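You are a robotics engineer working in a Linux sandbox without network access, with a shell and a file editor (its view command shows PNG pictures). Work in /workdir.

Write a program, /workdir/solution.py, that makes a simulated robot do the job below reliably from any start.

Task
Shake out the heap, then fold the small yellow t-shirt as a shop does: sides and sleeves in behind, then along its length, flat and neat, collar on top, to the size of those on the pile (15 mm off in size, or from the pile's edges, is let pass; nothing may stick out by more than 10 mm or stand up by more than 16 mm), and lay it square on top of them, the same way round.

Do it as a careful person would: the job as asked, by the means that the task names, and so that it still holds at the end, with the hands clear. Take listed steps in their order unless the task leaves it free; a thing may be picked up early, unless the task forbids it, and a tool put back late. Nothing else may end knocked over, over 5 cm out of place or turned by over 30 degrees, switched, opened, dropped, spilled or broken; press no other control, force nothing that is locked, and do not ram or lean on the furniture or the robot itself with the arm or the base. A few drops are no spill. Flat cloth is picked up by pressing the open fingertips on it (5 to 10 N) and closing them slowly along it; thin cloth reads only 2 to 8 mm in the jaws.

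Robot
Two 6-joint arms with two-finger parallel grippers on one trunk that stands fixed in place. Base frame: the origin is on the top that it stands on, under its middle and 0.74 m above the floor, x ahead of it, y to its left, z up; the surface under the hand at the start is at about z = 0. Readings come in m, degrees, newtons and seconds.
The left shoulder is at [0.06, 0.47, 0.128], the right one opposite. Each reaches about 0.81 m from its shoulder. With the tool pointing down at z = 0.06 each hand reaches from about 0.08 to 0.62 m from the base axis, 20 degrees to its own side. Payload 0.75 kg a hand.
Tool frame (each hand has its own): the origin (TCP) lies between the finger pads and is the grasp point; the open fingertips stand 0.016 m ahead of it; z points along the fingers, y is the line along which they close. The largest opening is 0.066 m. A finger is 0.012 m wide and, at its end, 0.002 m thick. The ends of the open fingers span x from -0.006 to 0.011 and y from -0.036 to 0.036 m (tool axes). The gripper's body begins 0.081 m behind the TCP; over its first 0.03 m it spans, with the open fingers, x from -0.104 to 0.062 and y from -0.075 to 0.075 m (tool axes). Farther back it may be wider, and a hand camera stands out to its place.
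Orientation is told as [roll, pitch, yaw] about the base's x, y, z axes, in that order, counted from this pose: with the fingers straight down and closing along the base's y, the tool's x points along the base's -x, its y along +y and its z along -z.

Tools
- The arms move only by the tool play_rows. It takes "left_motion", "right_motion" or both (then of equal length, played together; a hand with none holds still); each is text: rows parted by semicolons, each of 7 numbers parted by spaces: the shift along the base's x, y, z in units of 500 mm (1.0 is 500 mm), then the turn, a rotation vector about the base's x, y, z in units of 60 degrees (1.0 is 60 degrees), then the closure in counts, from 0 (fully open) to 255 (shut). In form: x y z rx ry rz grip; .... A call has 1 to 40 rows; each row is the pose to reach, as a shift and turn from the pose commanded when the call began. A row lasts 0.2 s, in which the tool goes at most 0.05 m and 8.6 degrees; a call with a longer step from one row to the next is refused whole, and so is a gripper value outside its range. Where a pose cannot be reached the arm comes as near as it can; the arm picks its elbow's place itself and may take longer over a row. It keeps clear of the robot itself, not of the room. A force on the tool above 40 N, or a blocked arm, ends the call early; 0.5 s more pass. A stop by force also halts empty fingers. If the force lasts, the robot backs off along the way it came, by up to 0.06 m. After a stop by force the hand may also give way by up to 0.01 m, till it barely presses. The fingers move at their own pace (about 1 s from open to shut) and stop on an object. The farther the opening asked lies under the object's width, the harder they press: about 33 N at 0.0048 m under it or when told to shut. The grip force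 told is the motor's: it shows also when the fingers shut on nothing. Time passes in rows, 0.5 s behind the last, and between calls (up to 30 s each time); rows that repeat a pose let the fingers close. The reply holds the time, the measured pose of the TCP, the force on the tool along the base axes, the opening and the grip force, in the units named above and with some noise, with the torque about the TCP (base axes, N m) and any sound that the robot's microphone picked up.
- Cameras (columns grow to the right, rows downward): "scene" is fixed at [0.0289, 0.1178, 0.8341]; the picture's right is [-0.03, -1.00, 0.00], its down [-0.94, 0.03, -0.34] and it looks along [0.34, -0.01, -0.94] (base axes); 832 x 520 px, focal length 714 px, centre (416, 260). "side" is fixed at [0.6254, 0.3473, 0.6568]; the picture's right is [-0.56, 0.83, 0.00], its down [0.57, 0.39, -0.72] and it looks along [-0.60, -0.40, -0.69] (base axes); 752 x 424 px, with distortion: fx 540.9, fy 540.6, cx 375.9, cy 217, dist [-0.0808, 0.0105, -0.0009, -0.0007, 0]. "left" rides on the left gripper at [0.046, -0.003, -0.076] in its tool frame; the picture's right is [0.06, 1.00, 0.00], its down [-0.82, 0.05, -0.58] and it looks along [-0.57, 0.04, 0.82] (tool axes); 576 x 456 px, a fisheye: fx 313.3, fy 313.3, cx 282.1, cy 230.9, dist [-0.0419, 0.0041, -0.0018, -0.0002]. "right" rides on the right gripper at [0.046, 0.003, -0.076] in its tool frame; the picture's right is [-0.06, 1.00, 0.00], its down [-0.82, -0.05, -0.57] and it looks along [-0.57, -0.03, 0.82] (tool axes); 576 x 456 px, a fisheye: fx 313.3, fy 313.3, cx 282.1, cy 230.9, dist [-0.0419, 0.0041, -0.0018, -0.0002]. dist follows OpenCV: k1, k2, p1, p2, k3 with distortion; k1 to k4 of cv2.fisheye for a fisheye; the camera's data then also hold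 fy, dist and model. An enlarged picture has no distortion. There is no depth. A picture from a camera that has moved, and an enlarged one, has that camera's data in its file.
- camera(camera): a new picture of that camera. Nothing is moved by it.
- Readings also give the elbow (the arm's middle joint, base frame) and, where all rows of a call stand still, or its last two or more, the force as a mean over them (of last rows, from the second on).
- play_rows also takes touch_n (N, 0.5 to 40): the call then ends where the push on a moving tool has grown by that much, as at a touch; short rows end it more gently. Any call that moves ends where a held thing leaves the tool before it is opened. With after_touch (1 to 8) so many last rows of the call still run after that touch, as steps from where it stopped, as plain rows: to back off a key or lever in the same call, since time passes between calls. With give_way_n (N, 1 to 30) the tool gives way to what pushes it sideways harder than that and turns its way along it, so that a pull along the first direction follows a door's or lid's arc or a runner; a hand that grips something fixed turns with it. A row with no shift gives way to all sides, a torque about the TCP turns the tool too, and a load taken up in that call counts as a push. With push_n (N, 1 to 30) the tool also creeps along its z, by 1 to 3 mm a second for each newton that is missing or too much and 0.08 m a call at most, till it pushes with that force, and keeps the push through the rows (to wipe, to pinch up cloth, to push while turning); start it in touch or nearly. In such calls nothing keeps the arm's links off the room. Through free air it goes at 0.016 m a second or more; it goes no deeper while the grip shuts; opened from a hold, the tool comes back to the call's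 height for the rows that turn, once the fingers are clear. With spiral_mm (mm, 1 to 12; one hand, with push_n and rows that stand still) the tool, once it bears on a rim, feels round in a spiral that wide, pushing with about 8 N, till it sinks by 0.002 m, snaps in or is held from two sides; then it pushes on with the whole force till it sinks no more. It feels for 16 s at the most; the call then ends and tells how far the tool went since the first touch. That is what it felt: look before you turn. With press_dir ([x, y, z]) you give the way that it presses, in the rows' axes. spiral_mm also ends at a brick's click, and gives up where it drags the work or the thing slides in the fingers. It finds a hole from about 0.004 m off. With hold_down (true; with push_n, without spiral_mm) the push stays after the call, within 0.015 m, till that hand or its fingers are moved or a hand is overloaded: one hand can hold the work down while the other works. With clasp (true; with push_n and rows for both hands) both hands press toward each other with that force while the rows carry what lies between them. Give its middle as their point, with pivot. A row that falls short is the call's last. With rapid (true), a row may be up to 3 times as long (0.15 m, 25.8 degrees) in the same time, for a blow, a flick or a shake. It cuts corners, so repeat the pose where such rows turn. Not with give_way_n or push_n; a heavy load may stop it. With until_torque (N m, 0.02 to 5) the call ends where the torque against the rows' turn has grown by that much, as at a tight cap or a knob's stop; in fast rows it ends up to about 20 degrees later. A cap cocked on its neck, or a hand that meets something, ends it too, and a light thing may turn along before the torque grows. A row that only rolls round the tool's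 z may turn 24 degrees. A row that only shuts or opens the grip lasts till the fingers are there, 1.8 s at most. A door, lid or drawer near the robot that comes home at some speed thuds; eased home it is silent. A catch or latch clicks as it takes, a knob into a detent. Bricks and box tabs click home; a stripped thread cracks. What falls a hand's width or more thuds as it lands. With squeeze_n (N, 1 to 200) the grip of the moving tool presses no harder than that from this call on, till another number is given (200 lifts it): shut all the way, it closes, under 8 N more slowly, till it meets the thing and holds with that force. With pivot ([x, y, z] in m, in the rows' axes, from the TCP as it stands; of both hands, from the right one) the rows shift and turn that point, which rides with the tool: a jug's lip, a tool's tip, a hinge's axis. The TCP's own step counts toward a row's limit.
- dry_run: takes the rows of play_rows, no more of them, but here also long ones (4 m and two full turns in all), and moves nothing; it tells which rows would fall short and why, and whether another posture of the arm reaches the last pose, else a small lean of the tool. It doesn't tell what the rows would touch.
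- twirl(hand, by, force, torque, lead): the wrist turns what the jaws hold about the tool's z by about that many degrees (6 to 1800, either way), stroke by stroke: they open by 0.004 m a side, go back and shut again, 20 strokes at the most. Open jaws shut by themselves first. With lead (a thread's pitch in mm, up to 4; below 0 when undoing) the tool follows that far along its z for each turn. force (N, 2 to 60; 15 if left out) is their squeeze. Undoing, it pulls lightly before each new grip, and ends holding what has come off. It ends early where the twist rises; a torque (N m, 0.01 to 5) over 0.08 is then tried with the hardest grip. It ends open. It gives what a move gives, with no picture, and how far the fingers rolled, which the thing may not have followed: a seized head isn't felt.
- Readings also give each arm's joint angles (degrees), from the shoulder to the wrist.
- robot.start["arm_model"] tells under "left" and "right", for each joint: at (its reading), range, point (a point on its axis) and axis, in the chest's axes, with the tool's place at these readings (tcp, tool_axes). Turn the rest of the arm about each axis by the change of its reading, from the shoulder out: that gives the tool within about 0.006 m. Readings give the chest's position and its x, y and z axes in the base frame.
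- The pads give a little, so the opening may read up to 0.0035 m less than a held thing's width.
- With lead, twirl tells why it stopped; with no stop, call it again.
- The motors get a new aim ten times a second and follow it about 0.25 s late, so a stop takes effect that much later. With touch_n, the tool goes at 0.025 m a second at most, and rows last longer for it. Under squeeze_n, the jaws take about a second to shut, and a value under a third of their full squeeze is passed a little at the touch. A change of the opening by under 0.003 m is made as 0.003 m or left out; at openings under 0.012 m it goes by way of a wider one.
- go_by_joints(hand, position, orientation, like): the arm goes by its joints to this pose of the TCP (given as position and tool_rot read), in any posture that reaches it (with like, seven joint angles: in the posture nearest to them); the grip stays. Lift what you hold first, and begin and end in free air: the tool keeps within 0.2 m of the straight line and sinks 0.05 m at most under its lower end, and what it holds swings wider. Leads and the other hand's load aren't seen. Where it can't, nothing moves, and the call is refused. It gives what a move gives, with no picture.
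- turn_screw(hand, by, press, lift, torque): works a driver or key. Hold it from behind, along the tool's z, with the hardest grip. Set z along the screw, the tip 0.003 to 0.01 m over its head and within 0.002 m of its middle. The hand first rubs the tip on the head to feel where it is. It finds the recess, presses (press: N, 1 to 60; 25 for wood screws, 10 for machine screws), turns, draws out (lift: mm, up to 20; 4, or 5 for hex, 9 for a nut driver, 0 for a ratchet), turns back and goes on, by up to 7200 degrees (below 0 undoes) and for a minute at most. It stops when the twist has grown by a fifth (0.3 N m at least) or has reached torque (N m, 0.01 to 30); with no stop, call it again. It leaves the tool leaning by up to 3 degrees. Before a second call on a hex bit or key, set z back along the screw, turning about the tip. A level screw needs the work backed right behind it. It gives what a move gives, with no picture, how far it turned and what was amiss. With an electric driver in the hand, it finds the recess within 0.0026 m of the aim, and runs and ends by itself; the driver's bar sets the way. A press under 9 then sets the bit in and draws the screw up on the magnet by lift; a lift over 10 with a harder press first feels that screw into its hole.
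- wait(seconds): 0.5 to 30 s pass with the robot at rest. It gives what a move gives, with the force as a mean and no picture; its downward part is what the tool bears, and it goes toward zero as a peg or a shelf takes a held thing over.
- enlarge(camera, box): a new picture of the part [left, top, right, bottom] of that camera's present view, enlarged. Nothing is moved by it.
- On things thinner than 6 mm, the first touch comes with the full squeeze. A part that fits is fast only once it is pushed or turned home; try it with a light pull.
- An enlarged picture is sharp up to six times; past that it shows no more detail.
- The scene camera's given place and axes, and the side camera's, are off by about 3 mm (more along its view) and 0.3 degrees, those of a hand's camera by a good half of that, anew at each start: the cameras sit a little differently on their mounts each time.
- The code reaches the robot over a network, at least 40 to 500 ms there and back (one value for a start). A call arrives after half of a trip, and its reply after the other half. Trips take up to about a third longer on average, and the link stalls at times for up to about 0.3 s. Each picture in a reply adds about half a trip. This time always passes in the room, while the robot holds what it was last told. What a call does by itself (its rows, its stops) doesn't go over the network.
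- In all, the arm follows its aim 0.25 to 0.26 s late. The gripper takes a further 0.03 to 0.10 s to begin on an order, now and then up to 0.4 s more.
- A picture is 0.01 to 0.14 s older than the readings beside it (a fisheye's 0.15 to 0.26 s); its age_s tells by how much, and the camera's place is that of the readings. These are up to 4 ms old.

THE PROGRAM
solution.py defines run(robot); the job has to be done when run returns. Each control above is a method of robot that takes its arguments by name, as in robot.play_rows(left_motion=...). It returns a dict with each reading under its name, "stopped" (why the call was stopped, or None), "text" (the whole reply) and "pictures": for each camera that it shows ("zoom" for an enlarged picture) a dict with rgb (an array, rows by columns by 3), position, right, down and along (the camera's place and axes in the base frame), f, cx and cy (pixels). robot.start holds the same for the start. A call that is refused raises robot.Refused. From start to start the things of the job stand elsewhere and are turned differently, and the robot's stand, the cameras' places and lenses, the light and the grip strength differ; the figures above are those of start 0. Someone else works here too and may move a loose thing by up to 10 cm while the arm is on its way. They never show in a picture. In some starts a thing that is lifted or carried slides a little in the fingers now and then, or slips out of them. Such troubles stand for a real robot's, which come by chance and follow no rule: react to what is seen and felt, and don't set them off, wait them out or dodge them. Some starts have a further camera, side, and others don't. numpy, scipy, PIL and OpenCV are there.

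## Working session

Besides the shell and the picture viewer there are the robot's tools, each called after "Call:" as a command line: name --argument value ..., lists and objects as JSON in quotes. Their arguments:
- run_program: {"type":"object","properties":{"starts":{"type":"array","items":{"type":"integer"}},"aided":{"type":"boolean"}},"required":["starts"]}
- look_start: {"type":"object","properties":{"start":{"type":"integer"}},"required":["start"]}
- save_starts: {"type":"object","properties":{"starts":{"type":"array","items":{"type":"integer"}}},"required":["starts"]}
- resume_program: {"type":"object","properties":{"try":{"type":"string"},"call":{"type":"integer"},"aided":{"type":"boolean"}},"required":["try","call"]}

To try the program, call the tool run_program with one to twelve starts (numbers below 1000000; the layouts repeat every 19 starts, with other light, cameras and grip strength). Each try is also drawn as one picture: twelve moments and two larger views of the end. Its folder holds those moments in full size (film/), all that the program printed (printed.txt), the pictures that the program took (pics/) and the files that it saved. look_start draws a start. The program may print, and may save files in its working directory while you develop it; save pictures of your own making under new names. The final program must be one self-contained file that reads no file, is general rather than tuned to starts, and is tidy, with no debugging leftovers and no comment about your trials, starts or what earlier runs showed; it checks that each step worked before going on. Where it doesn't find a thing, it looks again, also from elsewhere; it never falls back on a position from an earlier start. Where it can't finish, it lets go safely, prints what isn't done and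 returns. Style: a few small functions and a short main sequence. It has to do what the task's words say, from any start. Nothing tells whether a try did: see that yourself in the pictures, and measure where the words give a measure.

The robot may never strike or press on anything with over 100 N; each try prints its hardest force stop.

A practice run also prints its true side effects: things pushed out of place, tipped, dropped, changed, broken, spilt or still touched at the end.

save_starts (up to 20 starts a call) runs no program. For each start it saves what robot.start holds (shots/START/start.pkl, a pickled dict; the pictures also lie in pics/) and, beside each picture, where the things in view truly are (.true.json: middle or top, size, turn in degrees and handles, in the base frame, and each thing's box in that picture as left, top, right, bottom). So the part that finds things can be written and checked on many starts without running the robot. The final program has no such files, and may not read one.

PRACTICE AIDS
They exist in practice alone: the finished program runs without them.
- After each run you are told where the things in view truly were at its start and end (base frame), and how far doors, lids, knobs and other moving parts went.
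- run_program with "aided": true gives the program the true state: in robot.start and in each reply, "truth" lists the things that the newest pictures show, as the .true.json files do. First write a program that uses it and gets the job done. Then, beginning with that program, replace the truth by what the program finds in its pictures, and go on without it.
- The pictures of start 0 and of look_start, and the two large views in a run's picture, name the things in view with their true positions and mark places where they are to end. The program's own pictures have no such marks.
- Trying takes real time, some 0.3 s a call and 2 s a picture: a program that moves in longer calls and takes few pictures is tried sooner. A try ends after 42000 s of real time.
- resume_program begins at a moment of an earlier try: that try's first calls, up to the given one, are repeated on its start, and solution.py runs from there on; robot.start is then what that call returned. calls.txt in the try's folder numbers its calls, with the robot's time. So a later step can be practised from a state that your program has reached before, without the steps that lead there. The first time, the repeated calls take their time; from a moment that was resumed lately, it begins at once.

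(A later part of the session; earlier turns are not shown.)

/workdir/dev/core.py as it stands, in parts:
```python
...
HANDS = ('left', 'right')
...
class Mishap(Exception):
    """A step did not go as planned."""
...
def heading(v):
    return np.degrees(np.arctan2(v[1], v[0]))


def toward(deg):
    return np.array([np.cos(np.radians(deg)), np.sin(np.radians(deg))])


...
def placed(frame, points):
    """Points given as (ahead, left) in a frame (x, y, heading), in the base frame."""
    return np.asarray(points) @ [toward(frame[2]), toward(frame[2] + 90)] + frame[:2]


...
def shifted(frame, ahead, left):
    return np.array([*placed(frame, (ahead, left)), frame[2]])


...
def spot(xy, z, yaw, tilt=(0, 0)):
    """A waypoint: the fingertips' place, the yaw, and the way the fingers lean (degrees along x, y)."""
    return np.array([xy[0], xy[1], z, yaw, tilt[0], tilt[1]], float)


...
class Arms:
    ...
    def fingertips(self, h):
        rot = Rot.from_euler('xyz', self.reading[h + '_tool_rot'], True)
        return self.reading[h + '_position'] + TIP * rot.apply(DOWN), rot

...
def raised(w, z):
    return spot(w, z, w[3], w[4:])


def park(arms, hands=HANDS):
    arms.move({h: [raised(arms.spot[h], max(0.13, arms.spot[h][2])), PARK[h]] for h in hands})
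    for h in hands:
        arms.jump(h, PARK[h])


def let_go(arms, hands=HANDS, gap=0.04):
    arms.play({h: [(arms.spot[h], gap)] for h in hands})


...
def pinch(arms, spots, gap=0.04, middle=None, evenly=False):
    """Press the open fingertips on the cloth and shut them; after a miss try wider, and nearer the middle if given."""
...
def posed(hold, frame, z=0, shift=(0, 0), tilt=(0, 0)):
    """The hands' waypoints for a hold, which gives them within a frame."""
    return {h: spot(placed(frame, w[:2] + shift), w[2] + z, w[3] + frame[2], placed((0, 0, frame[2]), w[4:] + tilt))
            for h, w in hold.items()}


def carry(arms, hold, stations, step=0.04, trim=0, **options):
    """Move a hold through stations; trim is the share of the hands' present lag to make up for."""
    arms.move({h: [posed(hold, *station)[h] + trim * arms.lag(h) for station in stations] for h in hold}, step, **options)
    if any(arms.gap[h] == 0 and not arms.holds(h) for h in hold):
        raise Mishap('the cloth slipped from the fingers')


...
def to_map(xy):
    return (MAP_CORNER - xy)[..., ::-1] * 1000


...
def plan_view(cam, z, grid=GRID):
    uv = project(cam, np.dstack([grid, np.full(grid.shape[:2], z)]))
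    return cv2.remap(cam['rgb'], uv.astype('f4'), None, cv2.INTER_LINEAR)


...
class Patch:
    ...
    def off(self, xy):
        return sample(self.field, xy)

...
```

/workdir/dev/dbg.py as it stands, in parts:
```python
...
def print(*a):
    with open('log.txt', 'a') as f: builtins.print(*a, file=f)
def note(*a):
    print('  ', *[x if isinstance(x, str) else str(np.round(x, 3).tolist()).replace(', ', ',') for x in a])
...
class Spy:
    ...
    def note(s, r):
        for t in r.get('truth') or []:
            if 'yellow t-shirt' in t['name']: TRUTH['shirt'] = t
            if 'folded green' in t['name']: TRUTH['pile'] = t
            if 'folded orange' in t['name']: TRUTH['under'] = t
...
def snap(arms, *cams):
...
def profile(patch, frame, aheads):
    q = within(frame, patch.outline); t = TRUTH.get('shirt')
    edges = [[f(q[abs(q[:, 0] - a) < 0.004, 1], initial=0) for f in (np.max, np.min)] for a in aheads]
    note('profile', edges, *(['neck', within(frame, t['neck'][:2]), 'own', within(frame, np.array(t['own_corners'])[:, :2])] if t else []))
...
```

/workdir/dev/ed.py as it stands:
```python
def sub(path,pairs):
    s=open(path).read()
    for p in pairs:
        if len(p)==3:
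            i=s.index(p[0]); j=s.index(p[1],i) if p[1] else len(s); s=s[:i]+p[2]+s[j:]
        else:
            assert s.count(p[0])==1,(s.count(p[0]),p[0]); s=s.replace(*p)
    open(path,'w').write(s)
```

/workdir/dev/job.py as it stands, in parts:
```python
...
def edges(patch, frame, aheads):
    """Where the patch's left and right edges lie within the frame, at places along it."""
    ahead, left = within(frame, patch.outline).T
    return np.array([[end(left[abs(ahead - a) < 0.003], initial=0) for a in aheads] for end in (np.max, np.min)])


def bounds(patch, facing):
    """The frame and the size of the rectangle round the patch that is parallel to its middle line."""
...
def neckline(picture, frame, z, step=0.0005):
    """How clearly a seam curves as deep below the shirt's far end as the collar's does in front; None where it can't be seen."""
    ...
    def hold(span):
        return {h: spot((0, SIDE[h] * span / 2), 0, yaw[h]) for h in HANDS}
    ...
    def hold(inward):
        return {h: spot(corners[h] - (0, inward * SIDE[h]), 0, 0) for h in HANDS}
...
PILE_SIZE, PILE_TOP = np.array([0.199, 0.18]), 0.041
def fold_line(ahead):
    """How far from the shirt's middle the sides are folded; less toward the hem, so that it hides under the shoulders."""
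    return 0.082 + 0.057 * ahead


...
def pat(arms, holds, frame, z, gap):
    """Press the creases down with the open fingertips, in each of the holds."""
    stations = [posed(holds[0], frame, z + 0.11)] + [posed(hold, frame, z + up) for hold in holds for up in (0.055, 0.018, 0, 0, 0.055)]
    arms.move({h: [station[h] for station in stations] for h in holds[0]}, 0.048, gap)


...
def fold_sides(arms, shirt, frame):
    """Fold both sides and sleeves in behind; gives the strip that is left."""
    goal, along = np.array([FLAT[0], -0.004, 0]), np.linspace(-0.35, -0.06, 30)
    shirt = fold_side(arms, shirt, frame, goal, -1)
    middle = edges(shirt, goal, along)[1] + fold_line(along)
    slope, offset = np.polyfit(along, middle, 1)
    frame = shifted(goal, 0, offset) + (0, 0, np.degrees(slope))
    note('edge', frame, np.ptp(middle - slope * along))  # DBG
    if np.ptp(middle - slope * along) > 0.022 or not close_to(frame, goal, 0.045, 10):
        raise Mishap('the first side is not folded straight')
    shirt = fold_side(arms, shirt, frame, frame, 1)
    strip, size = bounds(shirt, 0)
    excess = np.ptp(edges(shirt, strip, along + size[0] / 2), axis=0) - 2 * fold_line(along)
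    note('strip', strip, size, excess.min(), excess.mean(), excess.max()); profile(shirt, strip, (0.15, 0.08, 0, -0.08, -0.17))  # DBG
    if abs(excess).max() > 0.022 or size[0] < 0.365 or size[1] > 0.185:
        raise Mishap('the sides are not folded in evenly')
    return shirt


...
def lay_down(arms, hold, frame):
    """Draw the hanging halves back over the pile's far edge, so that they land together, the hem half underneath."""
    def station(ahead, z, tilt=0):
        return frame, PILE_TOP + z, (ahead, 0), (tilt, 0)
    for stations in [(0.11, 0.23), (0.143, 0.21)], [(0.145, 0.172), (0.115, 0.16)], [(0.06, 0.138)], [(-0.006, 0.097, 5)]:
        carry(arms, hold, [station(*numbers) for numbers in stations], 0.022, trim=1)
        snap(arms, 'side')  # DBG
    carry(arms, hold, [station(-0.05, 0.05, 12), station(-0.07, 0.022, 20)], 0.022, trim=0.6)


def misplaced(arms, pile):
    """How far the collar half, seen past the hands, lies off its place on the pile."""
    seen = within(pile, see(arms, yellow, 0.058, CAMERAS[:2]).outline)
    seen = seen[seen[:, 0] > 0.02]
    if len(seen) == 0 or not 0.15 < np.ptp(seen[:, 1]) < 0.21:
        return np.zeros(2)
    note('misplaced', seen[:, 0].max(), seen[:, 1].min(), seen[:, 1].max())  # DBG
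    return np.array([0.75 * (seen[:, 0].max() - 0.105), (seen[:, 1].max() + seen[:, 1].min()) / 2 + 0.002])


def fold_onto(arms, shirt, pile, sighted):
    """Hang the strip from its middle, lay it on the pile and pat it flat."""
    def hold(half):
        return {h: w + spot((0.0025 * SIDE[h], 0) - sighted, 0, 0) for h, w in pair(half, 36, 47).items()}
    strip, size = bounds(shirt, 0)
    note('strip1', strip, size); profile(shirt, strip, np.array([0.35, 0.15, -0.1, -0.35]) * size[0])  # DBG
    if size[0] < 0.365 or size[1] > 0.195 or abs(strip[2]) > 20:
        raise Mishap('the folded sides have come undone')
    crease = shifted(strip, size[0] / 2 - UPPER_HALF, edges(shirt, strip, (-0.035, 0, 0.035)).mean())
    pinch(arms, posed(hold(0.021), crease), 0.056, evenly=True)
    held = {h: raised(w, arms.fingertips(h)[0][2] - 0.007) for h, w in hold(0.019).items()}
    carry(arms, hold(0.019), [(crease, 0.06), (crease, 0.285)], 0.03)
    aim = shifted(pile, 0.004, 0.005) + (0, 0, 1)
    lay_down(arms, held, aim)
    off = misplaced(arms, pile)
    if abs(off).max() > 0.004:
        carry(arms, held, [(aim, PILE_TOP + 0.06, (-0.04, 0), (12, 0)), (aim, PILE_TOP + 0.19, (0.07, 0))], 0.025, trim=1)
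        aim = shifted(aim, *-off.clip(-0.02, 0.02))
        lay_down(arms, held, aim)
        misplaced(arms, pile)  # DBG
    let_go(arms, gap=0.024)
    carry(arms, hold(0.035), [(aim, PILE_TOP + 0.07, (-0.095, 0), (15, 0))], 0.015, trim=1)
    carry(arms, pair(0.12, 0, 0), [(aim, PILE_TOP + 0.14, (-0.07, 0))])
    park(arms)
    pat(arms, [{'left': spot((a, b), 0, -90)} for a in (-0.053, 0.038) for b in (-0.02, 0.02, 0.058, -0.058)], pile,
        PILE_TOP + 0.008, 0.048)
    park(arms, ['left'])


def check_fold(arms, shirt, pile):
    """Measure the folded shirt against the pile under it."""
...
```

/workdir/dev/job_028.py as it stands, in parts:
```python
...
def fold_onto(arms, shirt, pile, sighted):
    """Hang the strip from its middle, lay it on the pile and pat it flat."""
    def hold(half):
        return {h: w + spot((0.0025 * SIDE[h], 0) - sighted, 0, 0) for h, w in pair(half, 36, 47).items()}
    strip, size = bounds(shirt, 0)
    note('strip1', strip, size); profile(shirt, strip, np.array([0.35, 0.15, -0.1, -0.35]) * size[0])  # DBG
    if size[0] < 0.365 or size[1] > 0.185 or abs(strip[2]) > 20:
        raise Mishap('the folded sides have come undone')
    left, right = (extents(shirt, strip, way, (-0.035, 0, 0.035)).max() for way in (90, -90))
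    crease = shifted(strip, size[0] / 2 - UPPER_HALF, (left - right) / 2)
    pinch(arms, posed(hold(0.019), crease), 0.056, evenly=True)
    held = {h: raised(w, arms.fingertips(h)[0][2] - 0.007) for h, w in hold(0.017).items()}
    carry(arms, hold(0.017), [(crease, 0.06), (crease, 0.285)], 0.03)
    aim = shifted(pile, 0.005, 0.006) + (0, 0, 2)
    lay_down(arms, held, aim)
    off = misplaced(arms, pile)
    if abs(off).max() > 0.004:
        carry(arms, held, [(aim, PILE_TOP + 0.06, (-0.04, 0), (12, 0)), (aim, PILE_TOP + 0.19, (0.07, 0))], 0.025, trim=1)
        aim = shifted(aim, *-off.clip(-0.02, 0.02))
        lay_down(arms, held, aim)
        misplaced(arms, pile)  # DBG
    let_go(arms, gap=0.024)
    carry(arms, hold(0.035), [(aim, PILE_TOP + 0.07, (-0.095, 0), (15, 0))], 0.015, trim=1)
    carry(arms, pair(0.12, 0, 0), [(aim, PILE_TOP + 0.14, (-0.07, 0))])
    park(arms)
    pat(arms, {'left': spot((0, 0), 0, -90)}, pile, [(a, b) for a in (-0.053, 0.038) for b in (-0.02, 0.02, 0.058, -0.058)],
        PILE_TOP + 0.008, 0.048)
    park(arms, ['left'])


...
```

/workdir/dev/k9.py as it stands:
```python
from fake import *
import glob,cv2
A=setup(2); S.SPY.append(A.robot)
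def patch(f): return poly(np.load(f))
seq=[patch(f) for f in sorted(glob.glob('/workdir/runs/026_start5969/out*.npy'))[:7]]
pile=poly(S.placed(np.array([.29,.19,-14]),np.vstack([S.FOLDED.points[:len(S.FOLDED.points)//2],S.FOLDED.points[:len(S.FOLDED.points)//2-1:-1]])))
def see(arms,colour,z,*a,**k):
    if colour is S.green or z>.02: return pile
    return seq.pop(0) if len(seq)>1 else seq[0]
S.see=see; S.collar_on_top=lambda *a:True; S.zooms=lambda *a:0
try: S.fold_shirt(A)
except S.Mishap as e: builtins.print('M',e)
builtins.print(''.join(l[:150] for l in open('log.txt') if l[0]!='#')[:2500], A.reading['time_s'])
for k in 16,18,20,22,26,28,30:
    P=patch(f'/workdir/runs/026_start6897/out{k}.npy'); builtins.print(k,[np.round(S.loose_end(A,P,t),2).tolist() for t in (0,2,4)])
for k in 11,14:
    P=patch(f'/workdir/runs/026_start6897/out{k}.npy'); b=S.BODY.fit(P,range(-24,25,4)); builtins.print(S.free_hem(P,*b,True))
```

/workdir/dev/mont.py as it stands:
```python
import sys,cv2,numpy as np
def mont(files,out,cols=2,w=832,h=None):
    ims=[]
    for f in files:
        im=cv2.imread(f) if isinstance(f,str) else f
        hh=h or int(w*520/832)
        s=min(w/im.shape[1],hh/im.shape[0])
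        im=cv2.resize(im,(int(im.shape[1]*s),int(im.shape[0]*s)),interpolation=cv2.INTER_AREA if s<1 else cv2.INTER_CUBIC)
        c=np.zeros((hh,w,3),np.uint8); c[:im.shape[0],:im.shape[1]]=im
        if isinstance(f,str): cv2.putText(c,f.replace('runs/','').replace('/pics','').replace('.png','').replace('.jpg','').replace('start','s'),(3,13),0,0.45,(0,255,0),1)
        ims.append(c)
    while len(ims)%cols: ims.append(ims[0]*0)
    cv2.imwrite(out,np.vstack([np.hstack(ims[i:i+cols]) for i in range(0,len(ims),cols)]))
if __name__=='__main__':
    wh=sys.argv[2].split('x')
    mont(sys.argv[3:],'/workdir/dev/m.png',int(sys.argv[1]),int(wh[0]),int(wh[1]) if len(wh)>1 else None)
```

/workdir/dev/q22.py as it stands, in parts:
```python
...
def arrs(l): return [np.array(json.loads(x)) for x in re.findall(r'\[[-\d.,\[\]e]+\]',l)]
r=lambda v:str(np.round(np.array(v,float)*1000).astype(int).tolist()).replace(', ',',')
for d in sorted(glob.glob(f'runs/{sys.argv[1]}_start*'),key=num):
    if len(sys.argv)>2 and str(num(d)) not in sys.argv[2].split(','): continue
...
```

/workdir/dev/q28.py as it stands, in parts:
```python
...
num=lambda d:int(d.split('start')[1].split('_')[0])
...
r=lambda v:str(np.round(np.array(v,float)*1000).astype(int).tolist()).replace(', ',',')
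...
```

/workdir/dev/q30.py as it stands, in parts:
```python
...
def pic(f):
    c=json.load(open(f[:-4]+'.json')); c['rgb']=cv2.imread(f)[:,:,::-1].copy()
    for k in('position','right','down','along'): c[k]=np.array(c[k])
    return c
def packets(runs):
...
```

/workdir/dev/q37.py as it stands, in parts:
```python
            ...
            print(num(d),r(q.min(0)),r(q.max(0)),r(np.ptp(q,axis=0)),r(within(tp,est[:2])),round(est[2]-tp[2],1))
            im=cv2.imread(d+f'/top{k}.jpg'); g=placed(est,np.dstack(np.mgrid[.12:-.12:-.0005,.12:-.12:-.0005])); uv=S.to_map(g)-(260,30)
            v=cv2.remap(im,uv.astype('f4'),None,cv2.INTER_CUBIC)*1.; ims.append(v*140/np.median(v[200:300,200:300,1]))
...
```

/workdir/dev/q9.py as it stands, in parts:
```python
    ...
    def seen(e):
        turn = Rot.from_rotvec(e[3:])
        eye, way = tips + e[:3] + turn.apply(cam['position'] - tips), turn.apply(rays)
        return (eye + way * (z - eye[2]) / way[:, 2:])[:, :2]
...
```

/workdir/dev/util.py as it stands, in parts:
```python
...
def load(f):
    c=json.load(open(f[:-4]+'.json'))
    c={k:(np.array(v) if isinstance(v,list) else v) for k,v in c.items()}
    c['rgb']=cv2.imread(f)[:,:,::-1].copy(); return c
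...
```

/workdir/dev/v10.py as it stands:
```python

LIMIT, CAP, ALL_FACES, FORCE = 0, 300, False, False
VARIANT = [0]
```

```bash
cd /workdir; python3 dev/q22.py 029 | cut -c1-200 | grep -v "FACE True True"; python3 dev/q33.py 029 | cut -c1-100; python3 dev/q30.py 029 | cut -c1-80; grep -h '!!' runs/029_*/log.txt | cut -c1-200
```

```text
== 1983 [0]
  141s 05  strip 0.007 [399,144] [-18,-2,5] w [138,141,142,137,132] neck -20 own [3,9,35,-35]
  248s 10  packet [206,153] lo [-111,-89] hi [88,76] w [142,154,146] neck [79,-47] hem [[63,-10],[75,-35]] top 0.084
       FAILED folded
== 2106 [0]
  167s 06  strip 0.008 [389,166] [5,20,34] w [163,163,161,159,154] neck 19 own [13,-46,24,-6]
  167s 06  Shaking out again: the sides are not folded in evenly.
  324s 12     CAPPED
== 3829 [0]
  144s 05  strip 0.005 [390,149] [-12,2,20] w [147,142,142,143,144] neck -2 own [-11,-21,29,-37]
  265s 11 [109,-74,88][105,-86,79] packet [205,166] lo [-107,-83] hi [100,82] w [165,158,146] neck [83,3] hem [[83,-9],[66,-15]] top 0.079
       FAILED folded
== 3929 [0]
  186s 06  strip 0.01 [413,162] [-5,6,21] w [162,146,146,143,141] neck 0 own [-5,-24,28,-22]
  318s 12 [118,-72,91][105,-86,77] packet [209,171] lo [-108,-88] hi [102,81] w [164,161,154] neck [90,-7] hem [[77,14],[77,-42]] top 0.073
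       FAILED collar
== 3952 [0]
  142s 05  strip 0.009 [388,145] [-17,-1,16] w [140,141,139,140,137] neck 4 own [1,-19,43,-17]
  254s 11 [113,-83,78][107,-87,80] packet [207,176] lo [-109,-89] hi [101,87] w [167,159,147] neck [92,8] hem [[93,16],[68,-30]] top 0.071
== 3987 [0]
  172s 06  strip 0.004 [390,166] [4,14,23] w [163,158,155,153,143] neck 6 own [11,-18,38,-42]
  172s 06  Shaking out again: the sides are not folded in evenly.
  307s 11     CAPPED
== 5701 [0]
  142s 05  strip 0.004 [382,168] [-4,7,21] w [165,149,145,144,144] neck 6 own [4,-19,47,-28]
  261s 11 [114,-81,104][109,-105,93] packet [205,203] lo [-103,-104] hi [108,98] w [201,180,153] neck [95,9] hem [[91,41],[83,-16]] top 0.071
       FAILED folded
== 5835 [0]
  146s 05  strip 0.003 [392,157] [-15,7,30] w [140,144,144,152,153] neck -4 own [12,-41,3,-42]
  146s 05  Shaking out again: the sides are not folded in evenly.
  254s 10  FACE False False
  316s 11     CAPPED
== 5969 [0]
  192s 06  strip 0.004 [388,164] [1,10,17] w [162,154,152,148,139] neck 5 own [12,-16,35,-14]
  308s 11 [101,-100,90] packet [207,195] lo [-100,-99] hi [107,96] w [194,178,161] neck [96,-5] hem [[82,31],[84,-39]] top 0.07
       FAILED folded
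== 6506 [0]
  156s 06  strip 0.006 [393,167] [-3,13,22] w [163,154,158,152,138] neck 8 own [22,2,43,-30]
  256s 11 [101,-89,91] packet [209,185] lo [-107,-88] hi [102,97] w [185,170,156] neck [87,11] hem [[100,37],[85,-16]] top 0.07
== 6640 [0]
  134s 05  strip 0.008 [393,169] [3,15,27] w [166,155,154,156,150] neck 0 own [0,-28,6,-35]
  134s 05  Shaking out again: the sides are not folded in evenly.
  235s 10  FACE False False
  321s 12     CAPPED
== 6782 [0]
  167s 06  strip 0.01 [389,165] [1,10,24] w [162,153,150,146,148] neck -5 own [6,-11,-12,-36]
  167s 06  Shaking out again: the sides are not folded in evenly.
  271s 11  FACE False False
  333s 12     CAPPED
29 1983 skew -7 neck -26 hem -32 n0 -23 w0 149 W [153,206] dx 8 [39 -1] 4.1 roll 1 -4 [15,37,-6] [15
29 3829 skew 4 neck -2 hem 2 n0 1 w0 145 W [166,205] dx 3 [39 -5] 1.3 roll 3 -1 [15,37,-13] [9,36,12
29 3929 skew 6 neck 3 hem 9 n0 0 w0 152 W [171,209] dx 6 [37  0] 4.3 roll 0 0 [17,34,-2] [15,36,8] [
29 3952 skew -1 neck -3 hem -4 n0 7 w0 144 W [176,207] dx 8 [36 -5] 1.3 roll 2 0 [19,34,-8] [15,37,1
29 5701 skew 19 neck 19 hem 39 n0 6 w0 152 W [203,205] dx 9 [35  8] 3.3 roll -2 3 [22,35,-2] [13,35,
29 5969 skew 6 neck -5 hem 1 n0 2 w0 160 W [195,207] dx 7 [37  3] 3.2 roll -2 -2 [18,38,0] [12,34,19
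29 6506 skew -2 neck -4 hem -6 n0 10 w0 160 W [185,209] dx 9 [36  6] 1.4 roll 1 -2 [20,37,1] [14,37,
029 1983 far-neck 9 hem-neck [-16,-4] [(66, 7.6)] 0.084
029 3829 far-neck 17 hem-neck [0,-17] [(48, 2.6), (62, 11.5)] 0.079
029 3929 far-neck 12 hem-neck [-13,-12] [] 0.073
029 3952 far-neck 9 hem-neck [1,-24] [(74, 6.6)] 0.071
029 5701 far-neck 13 hem-neck [-4,-12] [(52, 1.5), (66, 9.6)] 0.071
029 5969 far-neck 11 hem-neck [-13,-12] [(54, 1.7), (67, 9.1)] 0.07
029 6506 far-neck 15 hem-neck [13,-2] [(74, 6.8)] 0.07
```

View /workdir/dev/m.png

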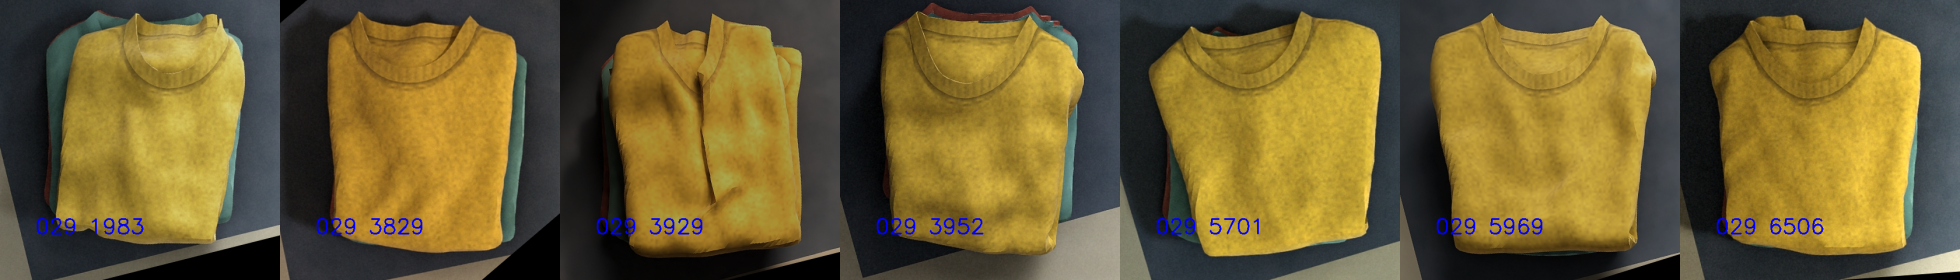

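```bash
cd /workdir; cat > dev/q38.py <<'EOF'
from q30 import *
ims=[]
for d in sorted(glob.glob(f'runs/{sys.argv[1]}_start*'),key=num):
    L=open(d+'/log.txt').read().split('\n')
    for i,l in enumerate(L):
        if l.startswith('   top'): k=l.split()[0][3:]
        if l.startswith('   '+sys.argv[2]+' '):
            st=arrs(l)[0]
            im=cv2.imread(d+f'/top{k}.jpg'); g=placed(st,np.dstack(np.mgrid[.22:-.22:-.0007,.105:-.105:-.0007])); uv=S.to_map(g)-(260,30)
            v=cv2.remap(im,uv.astype('f4'),None,cv2.INTER_CUBIC)*1.; v=(v*170/np.median(v[200:400,100:200,2])).clip(0,255).astype('u1'); cv2.putText(v,str(num(d)),(90,330),0,1.2,(255,0,0),2); ims.append(v)
mont(ims,'dev/m.png',12,160,335)
EOF
python3 dev/q38.py 029 strip
```

```text
(no output)
```

View /workdir/dev/m.png

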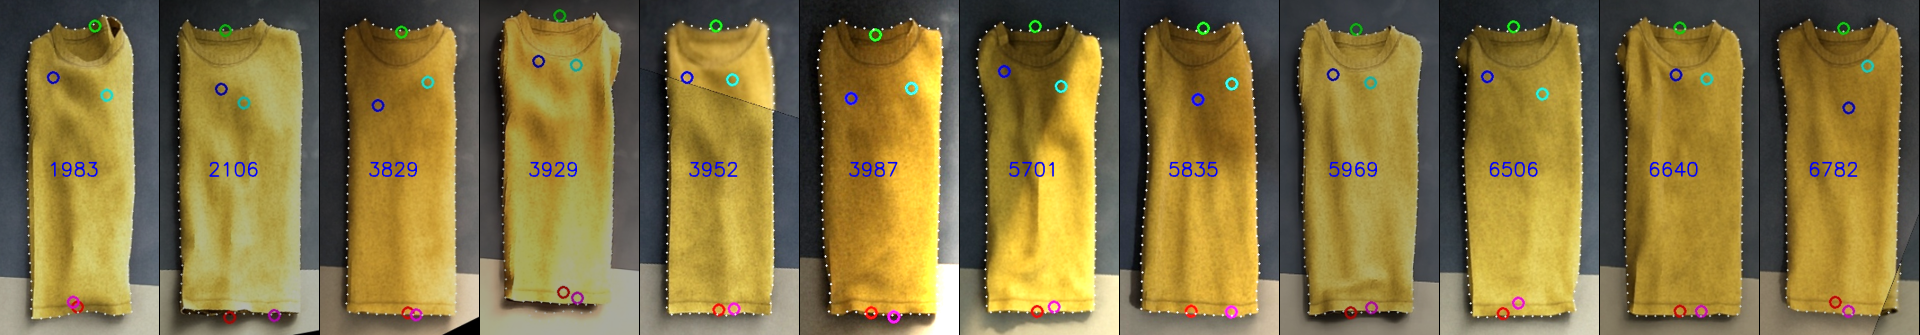

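```bash
cd /workdir; cat > dev/q39.py <<'EOF'
from q30 import *
import pickle,os
R=[]
for run,s,pile,P,pics,own,neck,top in packets(sys.argv[1:]):
    fr,size=S.bounds(P,pile[2])
    c=S.neckline(pics[0],S.shifted(pile,.0995,0),.055)
    R.append((top,run,s,size,c,pile,P.outline,pics,own,neck))
pickle.dump(R,open('/tmp/packets.pkl','wb'))
for x in sorted(R,key=lambda x:x[0]): print(x[0],x[1],x[2],r(x[3]),str(x[4])[:4],end=' | ')
EOF
python3 dev/q39.py 025 026 027 028 029
```

```text
0.068 025 3987 [205,180] 1.57 | 0.068 027 2106 [208,191] 9.42 | 0.068 027 3987 [201,198] 8.04 | 0.069 025 2106 [211,170] 0.43 | 0.069 027 5835 [214,201] 1.29 | 0.069 028 3929 [207,181] 9.71 | 0.07 026 5835 [210,178] 6.01 | 0.07 026 6371 [229,189] 10.7 | 0.07 028 3987 [204,198] 1.95 | 0.07 029 5969 [207,195] 10.0 | 0.07 029 6506 [209,185] 6.75 | 0.071 026 5835 [216,194] 10.1 | 0.071 026 6782 [214,199] 6.96 | 0.071 027 3929 [211,181] 10.1 | 0.071 028 5835 [210,201] 2.27 | 0.071 029 3952 [206,176] 7.19 | 0.071 029 5701 [205,203] 8.91 | 0.072 025 2084 [202,172] 8.26 | 0.072 025 3909 [202,189] 7.83 | 0.072 026 6237 [210,178] 8.77 | 0.072 026 6640 [212,196] 8.62 | 0.072 026 6640 [213,184] 8.69 | 0.072 026 7180 [222,194] 4.58 | 0.072 026 7180 [216,202] 6.24 | 0.072 027 3829 [210,185] 10.1 | 0.072 027 5969 [209,190] 7.49 | 0.072 027 6782 [204,192] 11.3 | 0.072 028 6782 [207,179] 9.53 | 0.073 025 3929 [203,163] 12.1 | 0.073 026 5969 [210,213] 8.05 | 0.073 026 6237 [215,194] 5.38 | 0.073 028 3952 [207,164] 9.18 | 0.073 028 6506 [213,174] 0.62 | 0.073 029 3929 [209,171] 0.16 | 0.074 026 5969 [211,218] 0.30 | 0.074 027 7042 [211,222] 0.34 | 0.074 028 5969 [207,186] 6.19 | 0.075 026 5701 [210,203] 8.12 | 0.075 026 6506 [211,191] 6.04 | 0.075 028 2106 [206,162] 10.3 | 0.076 026 5701 [211,209] 4.09 | 0.076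 026 6371 [235,193] 1.20 | 0.076 027 6506 [209,172] 7.97 | 0.077 026 6782 [223,191] 3.54 | 0.077 028 3829 [205,149] 8.87 | 0.078 028 5701 [215,171] 1.15 | 0.079 025 3829 [203,180] 0.24 | 0.079 027 1983 [210,186] 0.97 | 0.079 028 1983 [206,179] 5.39 | 0.079 029 3829 [205,166] 11.7 | 0.08 026 6506 [216,175] 7.15 | 0.081 026 7042 [216,189] 0.36 | 0.082 027 5701 [204,203] 8.90 | 0.083 026 6103 [226,182] 1.23 | 0.084 029 1983 [206,153] 9.82 | 
```

```bash
cd /workdir; python3 dev/mont.py 3 640x361 $(for x in 028_start1983 029_start3829 029_start1983 027_start5701 028_start3829 029_start6506; do ls runs/$x/pack_side*.jpg | head -1; done)
```

```text
(no output)
```

View /workdir/dev/m.png

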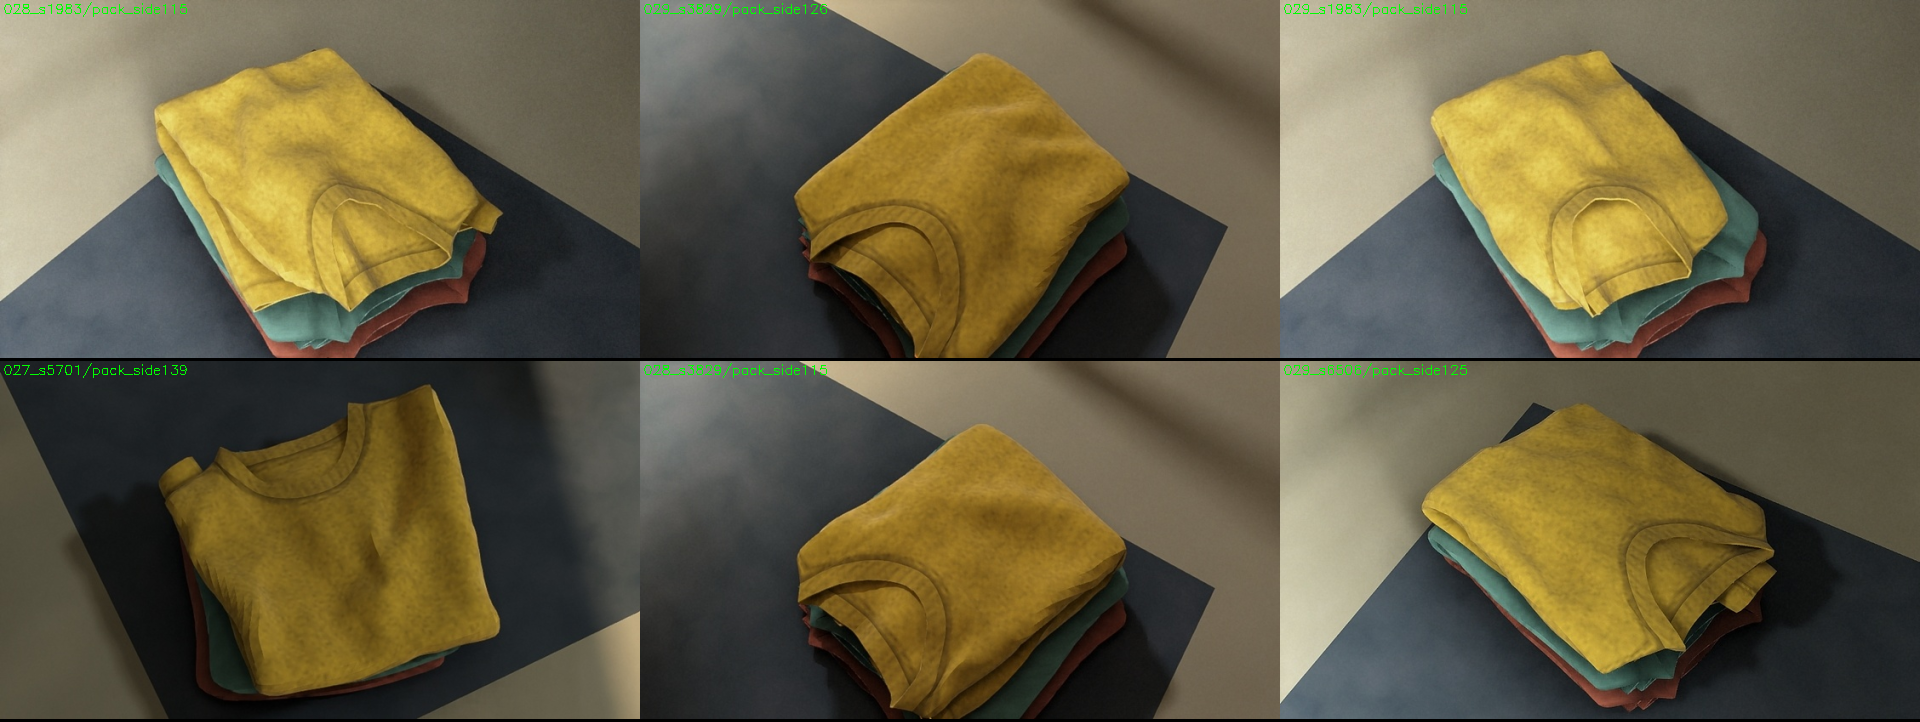

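```bash
cd /workdir; cat > dev/q40.py <<'EOF'
from q30 import *
import pickle,time
R=pickle.load(open('/tmp/packets.pkl','rb')); ims=[]
def relief(pics,P,pile):
    grid=placed(pile,np.dstack(np.mgrid[.115:-.115:-.001,.11:-.11:-.001])); inside=P.off(grid)<-.008
    across=S.toward(S.heading((pics[1]['position'][:2]-pile[:2])/pics[1]['position'][2]-(pics[0]['position'][:2]-pile[:2])/pics[0]['position'][2])+90)
    G=lambda a,s:cv2.GaussianBlur(a,(0,0),s)
    def grain(p,z,shift=0):
        g=np.log(S.plan_view(p,z,grid+shift*across)[...,:2].mean(-1,dtype='f4')+10); d=G(g,.8)-G(g,2); return d/np.sqrt(G(d*d,4)+1e-7)
    zs=np.arange(.035,.1,.001); a=[grain(pics[0],z) for z in zs]
    best=max((np.array([G(x*grain(pics[1],z,s),5) for x,z in zip(a,zs)]) for s in np.arange(-.014,.0141,.001)),key=lambda v:v.max(0)[inside].mean())
    best=ndimage.gaussian_filter(best.clip(0)**2,(1,2,2))
    return zs[best.argmax(0)],np.sqrt(best.max(0)),inside
for top,run,s,size,c,pile,out,pics,own,neck in R:
    if run<'028': continue
    t=time.time(); h,q,inside=relief(pics,patch(out),pile); ok=inside&(q>.5); med=np.median(h[ok]); hm=ndimage.median_filter(np.where(ok,h,0),7)
    k=np.unravel_index(hm.argmax(),hm.shape)
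    print(run,s,top,r([med,hm.max(),hm.max()-med]),round(np.median(q[inside]),2),round(ok.sum()/inside.sum(),2),115-k[0],110-k[1],round(time.time()-t))
    im=cv2.applyColorMap(((h-med+.02)/.04*255).clip(0,255).astype('u1'),cv2.COLORMAP_JET)*ok[...,None].astype('u1'); cv2.putText(im,f'{run} {s} {top}',(5,222),0,.6,(255,255,255),2); ims.append(im)
mont(ims,'dev/m.png',9,210,220)
EOF
python3 dev/q40.py
```

```text
028 1983 0.079 [58,73,15] 0.46 0.4 48 -23 5
028 2106 0.075 [65,79,14] 0.47 0.43 72 -17 5
028 3829 0.077 [69,85,16] 0.47 0.43 55 -38 5
028 3929 0.069 [64,70,6] 0.41 0.3 -33 9 4
028 3952 0.073 [63,69,6] 0.62 0.74 36 7 5
028 3987 0.07 [69,77,8] 0.42 0.27 10 -16 5
028 5701 0.078 [74,83,9] 0.57 0.64 55 -66 5
028 5835 0.071 [60,70,10] 0.5 0.5 10 81 5
028 5969 0.074 [60,72,12] 0.36 0.13 52 -72 5
028 6506 0.073 [73,80,7] 0.45 0.4 63 -19 4
028 6782 0.072 [65,90,25] 0.38 0.22 11 58 4
029 1983 0.084 [70,79,9] 0.4 0.28 -40 2 4
029 3829 0.079 [67,80,13] 0.45 0.38 10 8 5
029 3929 0.073 [68,73,5] 0.35 0.12 36 -46 5
029 3952 0.071 [63,68,5] 0.59 0.67 -55 11 5
029 5701 0.071 [66,75,9] 0.64 0.69 48 -1 4
029 5969 0.07 [59,67,8] 0.4 0.2 56 -78 5
029 6506 0.07 [72,83,11] 0.47 0.42 50 -39 4
```

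View /workdir/dev/m.png

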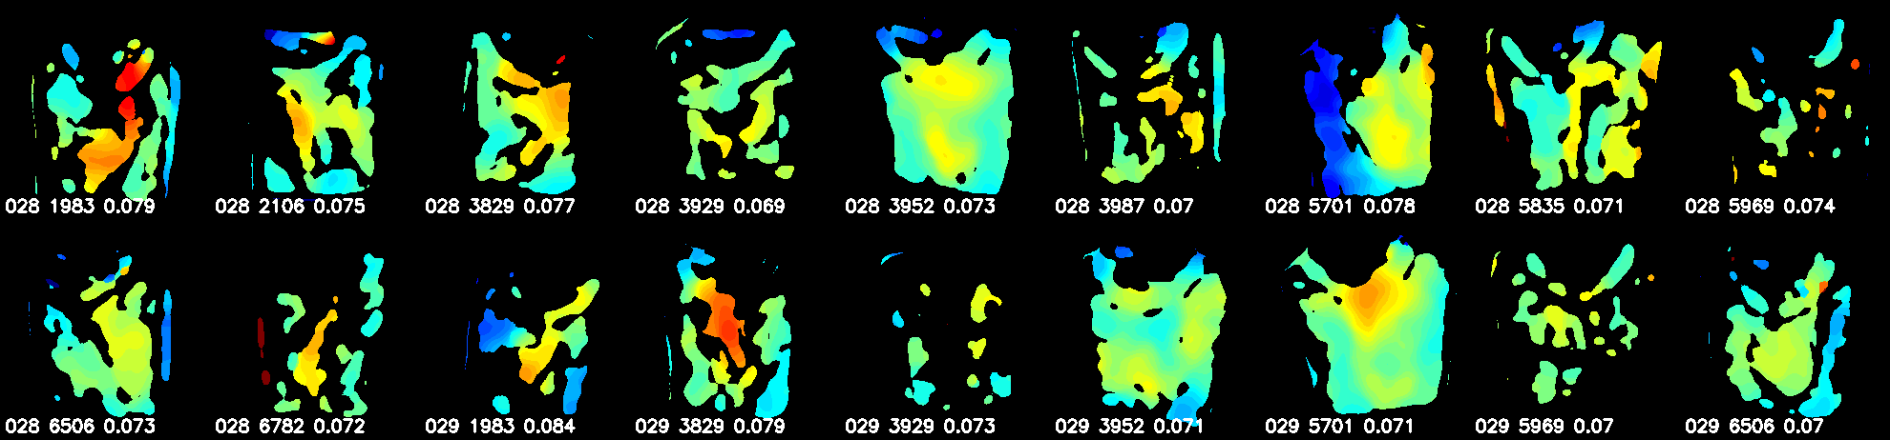

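```bash
cd /workdir; cp dev/job.py dev/job_029.py
cat > /tmp/e.py <<'EOF'
import sys; sys.path.insert(0,'dev')
from ed import sub
sub('dev/job.py',[
("0.082 + 0.057 * ahead","0.0775 + 0.04 * ahead"),
("    excess = np.ptp(edges","        raise Mishap('the sides are not folded in evenly')",'''    widths = np.ptp(edges(shirt, strip, along + size[0] / 2), axis=0)
    note('strip', strip, size, widths.min(), widths.mean(), widths.max()); profile(shirt, strip, (0.15, 0.08, 0, -0.08, -0.17))  # DBG
    if abs(widths - 0.146).max() > 0.022 or size[0] < 0.365 or size[1] > 0.176:
'''),
("    pinch(arms, posed(hold(0.021)","    let_go(arms, gap=0.024)",'''    pinch(arms, posed(hold(0.019), crease), 0.056, evenly=True)
    depth = {h: arms.fingertips(h)[0][2] - 0.007 for h in HANDS}
    carry(arms, hold(0.017), [(crease, 0.06), (crease, 0.285)], 0.03)
    aim, tried = shifted(pile, 0.002, 0.004) + (0, 0, 1), {}
    for half in 0.017, 0.02, 0.024, None:
        held = {h: raised(w, depth[h]) for h, w in hold(half or min(tried, key=tried.get)).items()}
        lay_down(arms, held, aim)
        off, width = misplaced(arms, pile)
        if half is None:
            break
        tried[half] = abs(width - 0.174)
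        carry(arms, held, [(aim, PILE_TOP + 0.06, (-0.04, 0), (12, 0)), (aim, PILE_TOP + 0.19, (0.07, 0))], 0.025, trim=1)
        aim = shifted(aim, *-off.clip(-0.02, 0.02))
'''),
("    if len(seen) == 0 or not 0.15 < np.ptp(seen[:, 1]) < 0.21:\n        return np.zeros(2)","    if len(seen) == 0 or not 0.13 < np.ptp(seen[:, 1]) < 0.23:\n        return np.zeros(2), 0"),
("seen[:, 1].min()) / 2 + 0.002])","seen[:, 1].min()) / 2 + 0.001]), np.ptp(seen[:, 1])"),
("    pat(arms, [{'left': spot((a, b), 0, -90)}","    park(arms, ['left'])\n\n\ndef check_fold",'''    places = [(a, b) for a in (-0.053, 0.038) for b in (0, -0.03, 0.03, 0.059, -0.059)] + [(0.015, 0)]
    pat(arms, [{'left': spot(place, 0, -90)} for place in places], pile, PILE_TOP + 0.008, 0.048)
'''),
("        snap(arms, 'side')  # DBG\n",""),
])
EOF
python3 /tmp/e.py; cat dev/core.py dev/job.py dev/dbg.py dev/v10.py > solution.py; sed -i 's/LIMIT, CAP, ALL_FACES, FORCE = 0, 300/LIMIT, CAP, ALL_FACES, FORCE = 0, 260/' solution.py; cd dev; sed -i 's/026_start5969/029_start5969/' k9.py; python3 k9.py 2>&1 | sed -n '11,30p' | cut -c1-150
```

```text
   strip [0.322,-0.008,3.221] [0.389,0.165] 0.139 0.151 0.163
   profile [[0.08,-0.082],[0.079,-0.075],[0.075,-0.078],[0.073,-0.073],[0.067,-0.071]]
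   lopsided -0.0
   settle left 13.999 13.999 [6.225,-6.225] [-0.0,-0.0] [0.0,0.005]
   settle right 14.004 14.004 [6.225,-6.225] [0.0,0.0] [-0.0,-0.0]
   sighted left [-0.002,0.013] 0.591
   sighted right [0.022,-0.018] 0.829
   pile scene [0.291,0.191,-13.51] [1.0,1.0,1.0] 0.03
   pile scene [0.291,0.191,-13.51] [1.0,1.0,1.0] 0.03
   strip1 [0.322,-0.008,3.221] [0.389,0.165]
   profile [[0.081,-0.082],[0.074,-0.077],[0.076,-0.076],[0.071,-0.07]]
   settle left 14.002 14.002 [6.532,-6.531] [-0.0,-0.0] [-0.001,0.001]
   settle right 13.999 13.999 [6.225,-6.225] [0.0,0.0] [0.001,-0.001]
   misplaced 0.094 -0.086 0.085
   misplaced 0.094 -0.086 0.085
   misplaced 0.094 -0.086 0.085
   misplaced 0.094 -0.086 0.085
   packet [0.289,0.191,-13.994] [0.193,0.171] [-0.099,-0.086] [0.094,0.085] [0.291,0.191,-13.51]
   profile [[0.084,-0.086],[0.083,-0.084],[0.082,-0.081]]
Folded to 193 x 171 mm, up to 5 mm off the edges of the pile.
```

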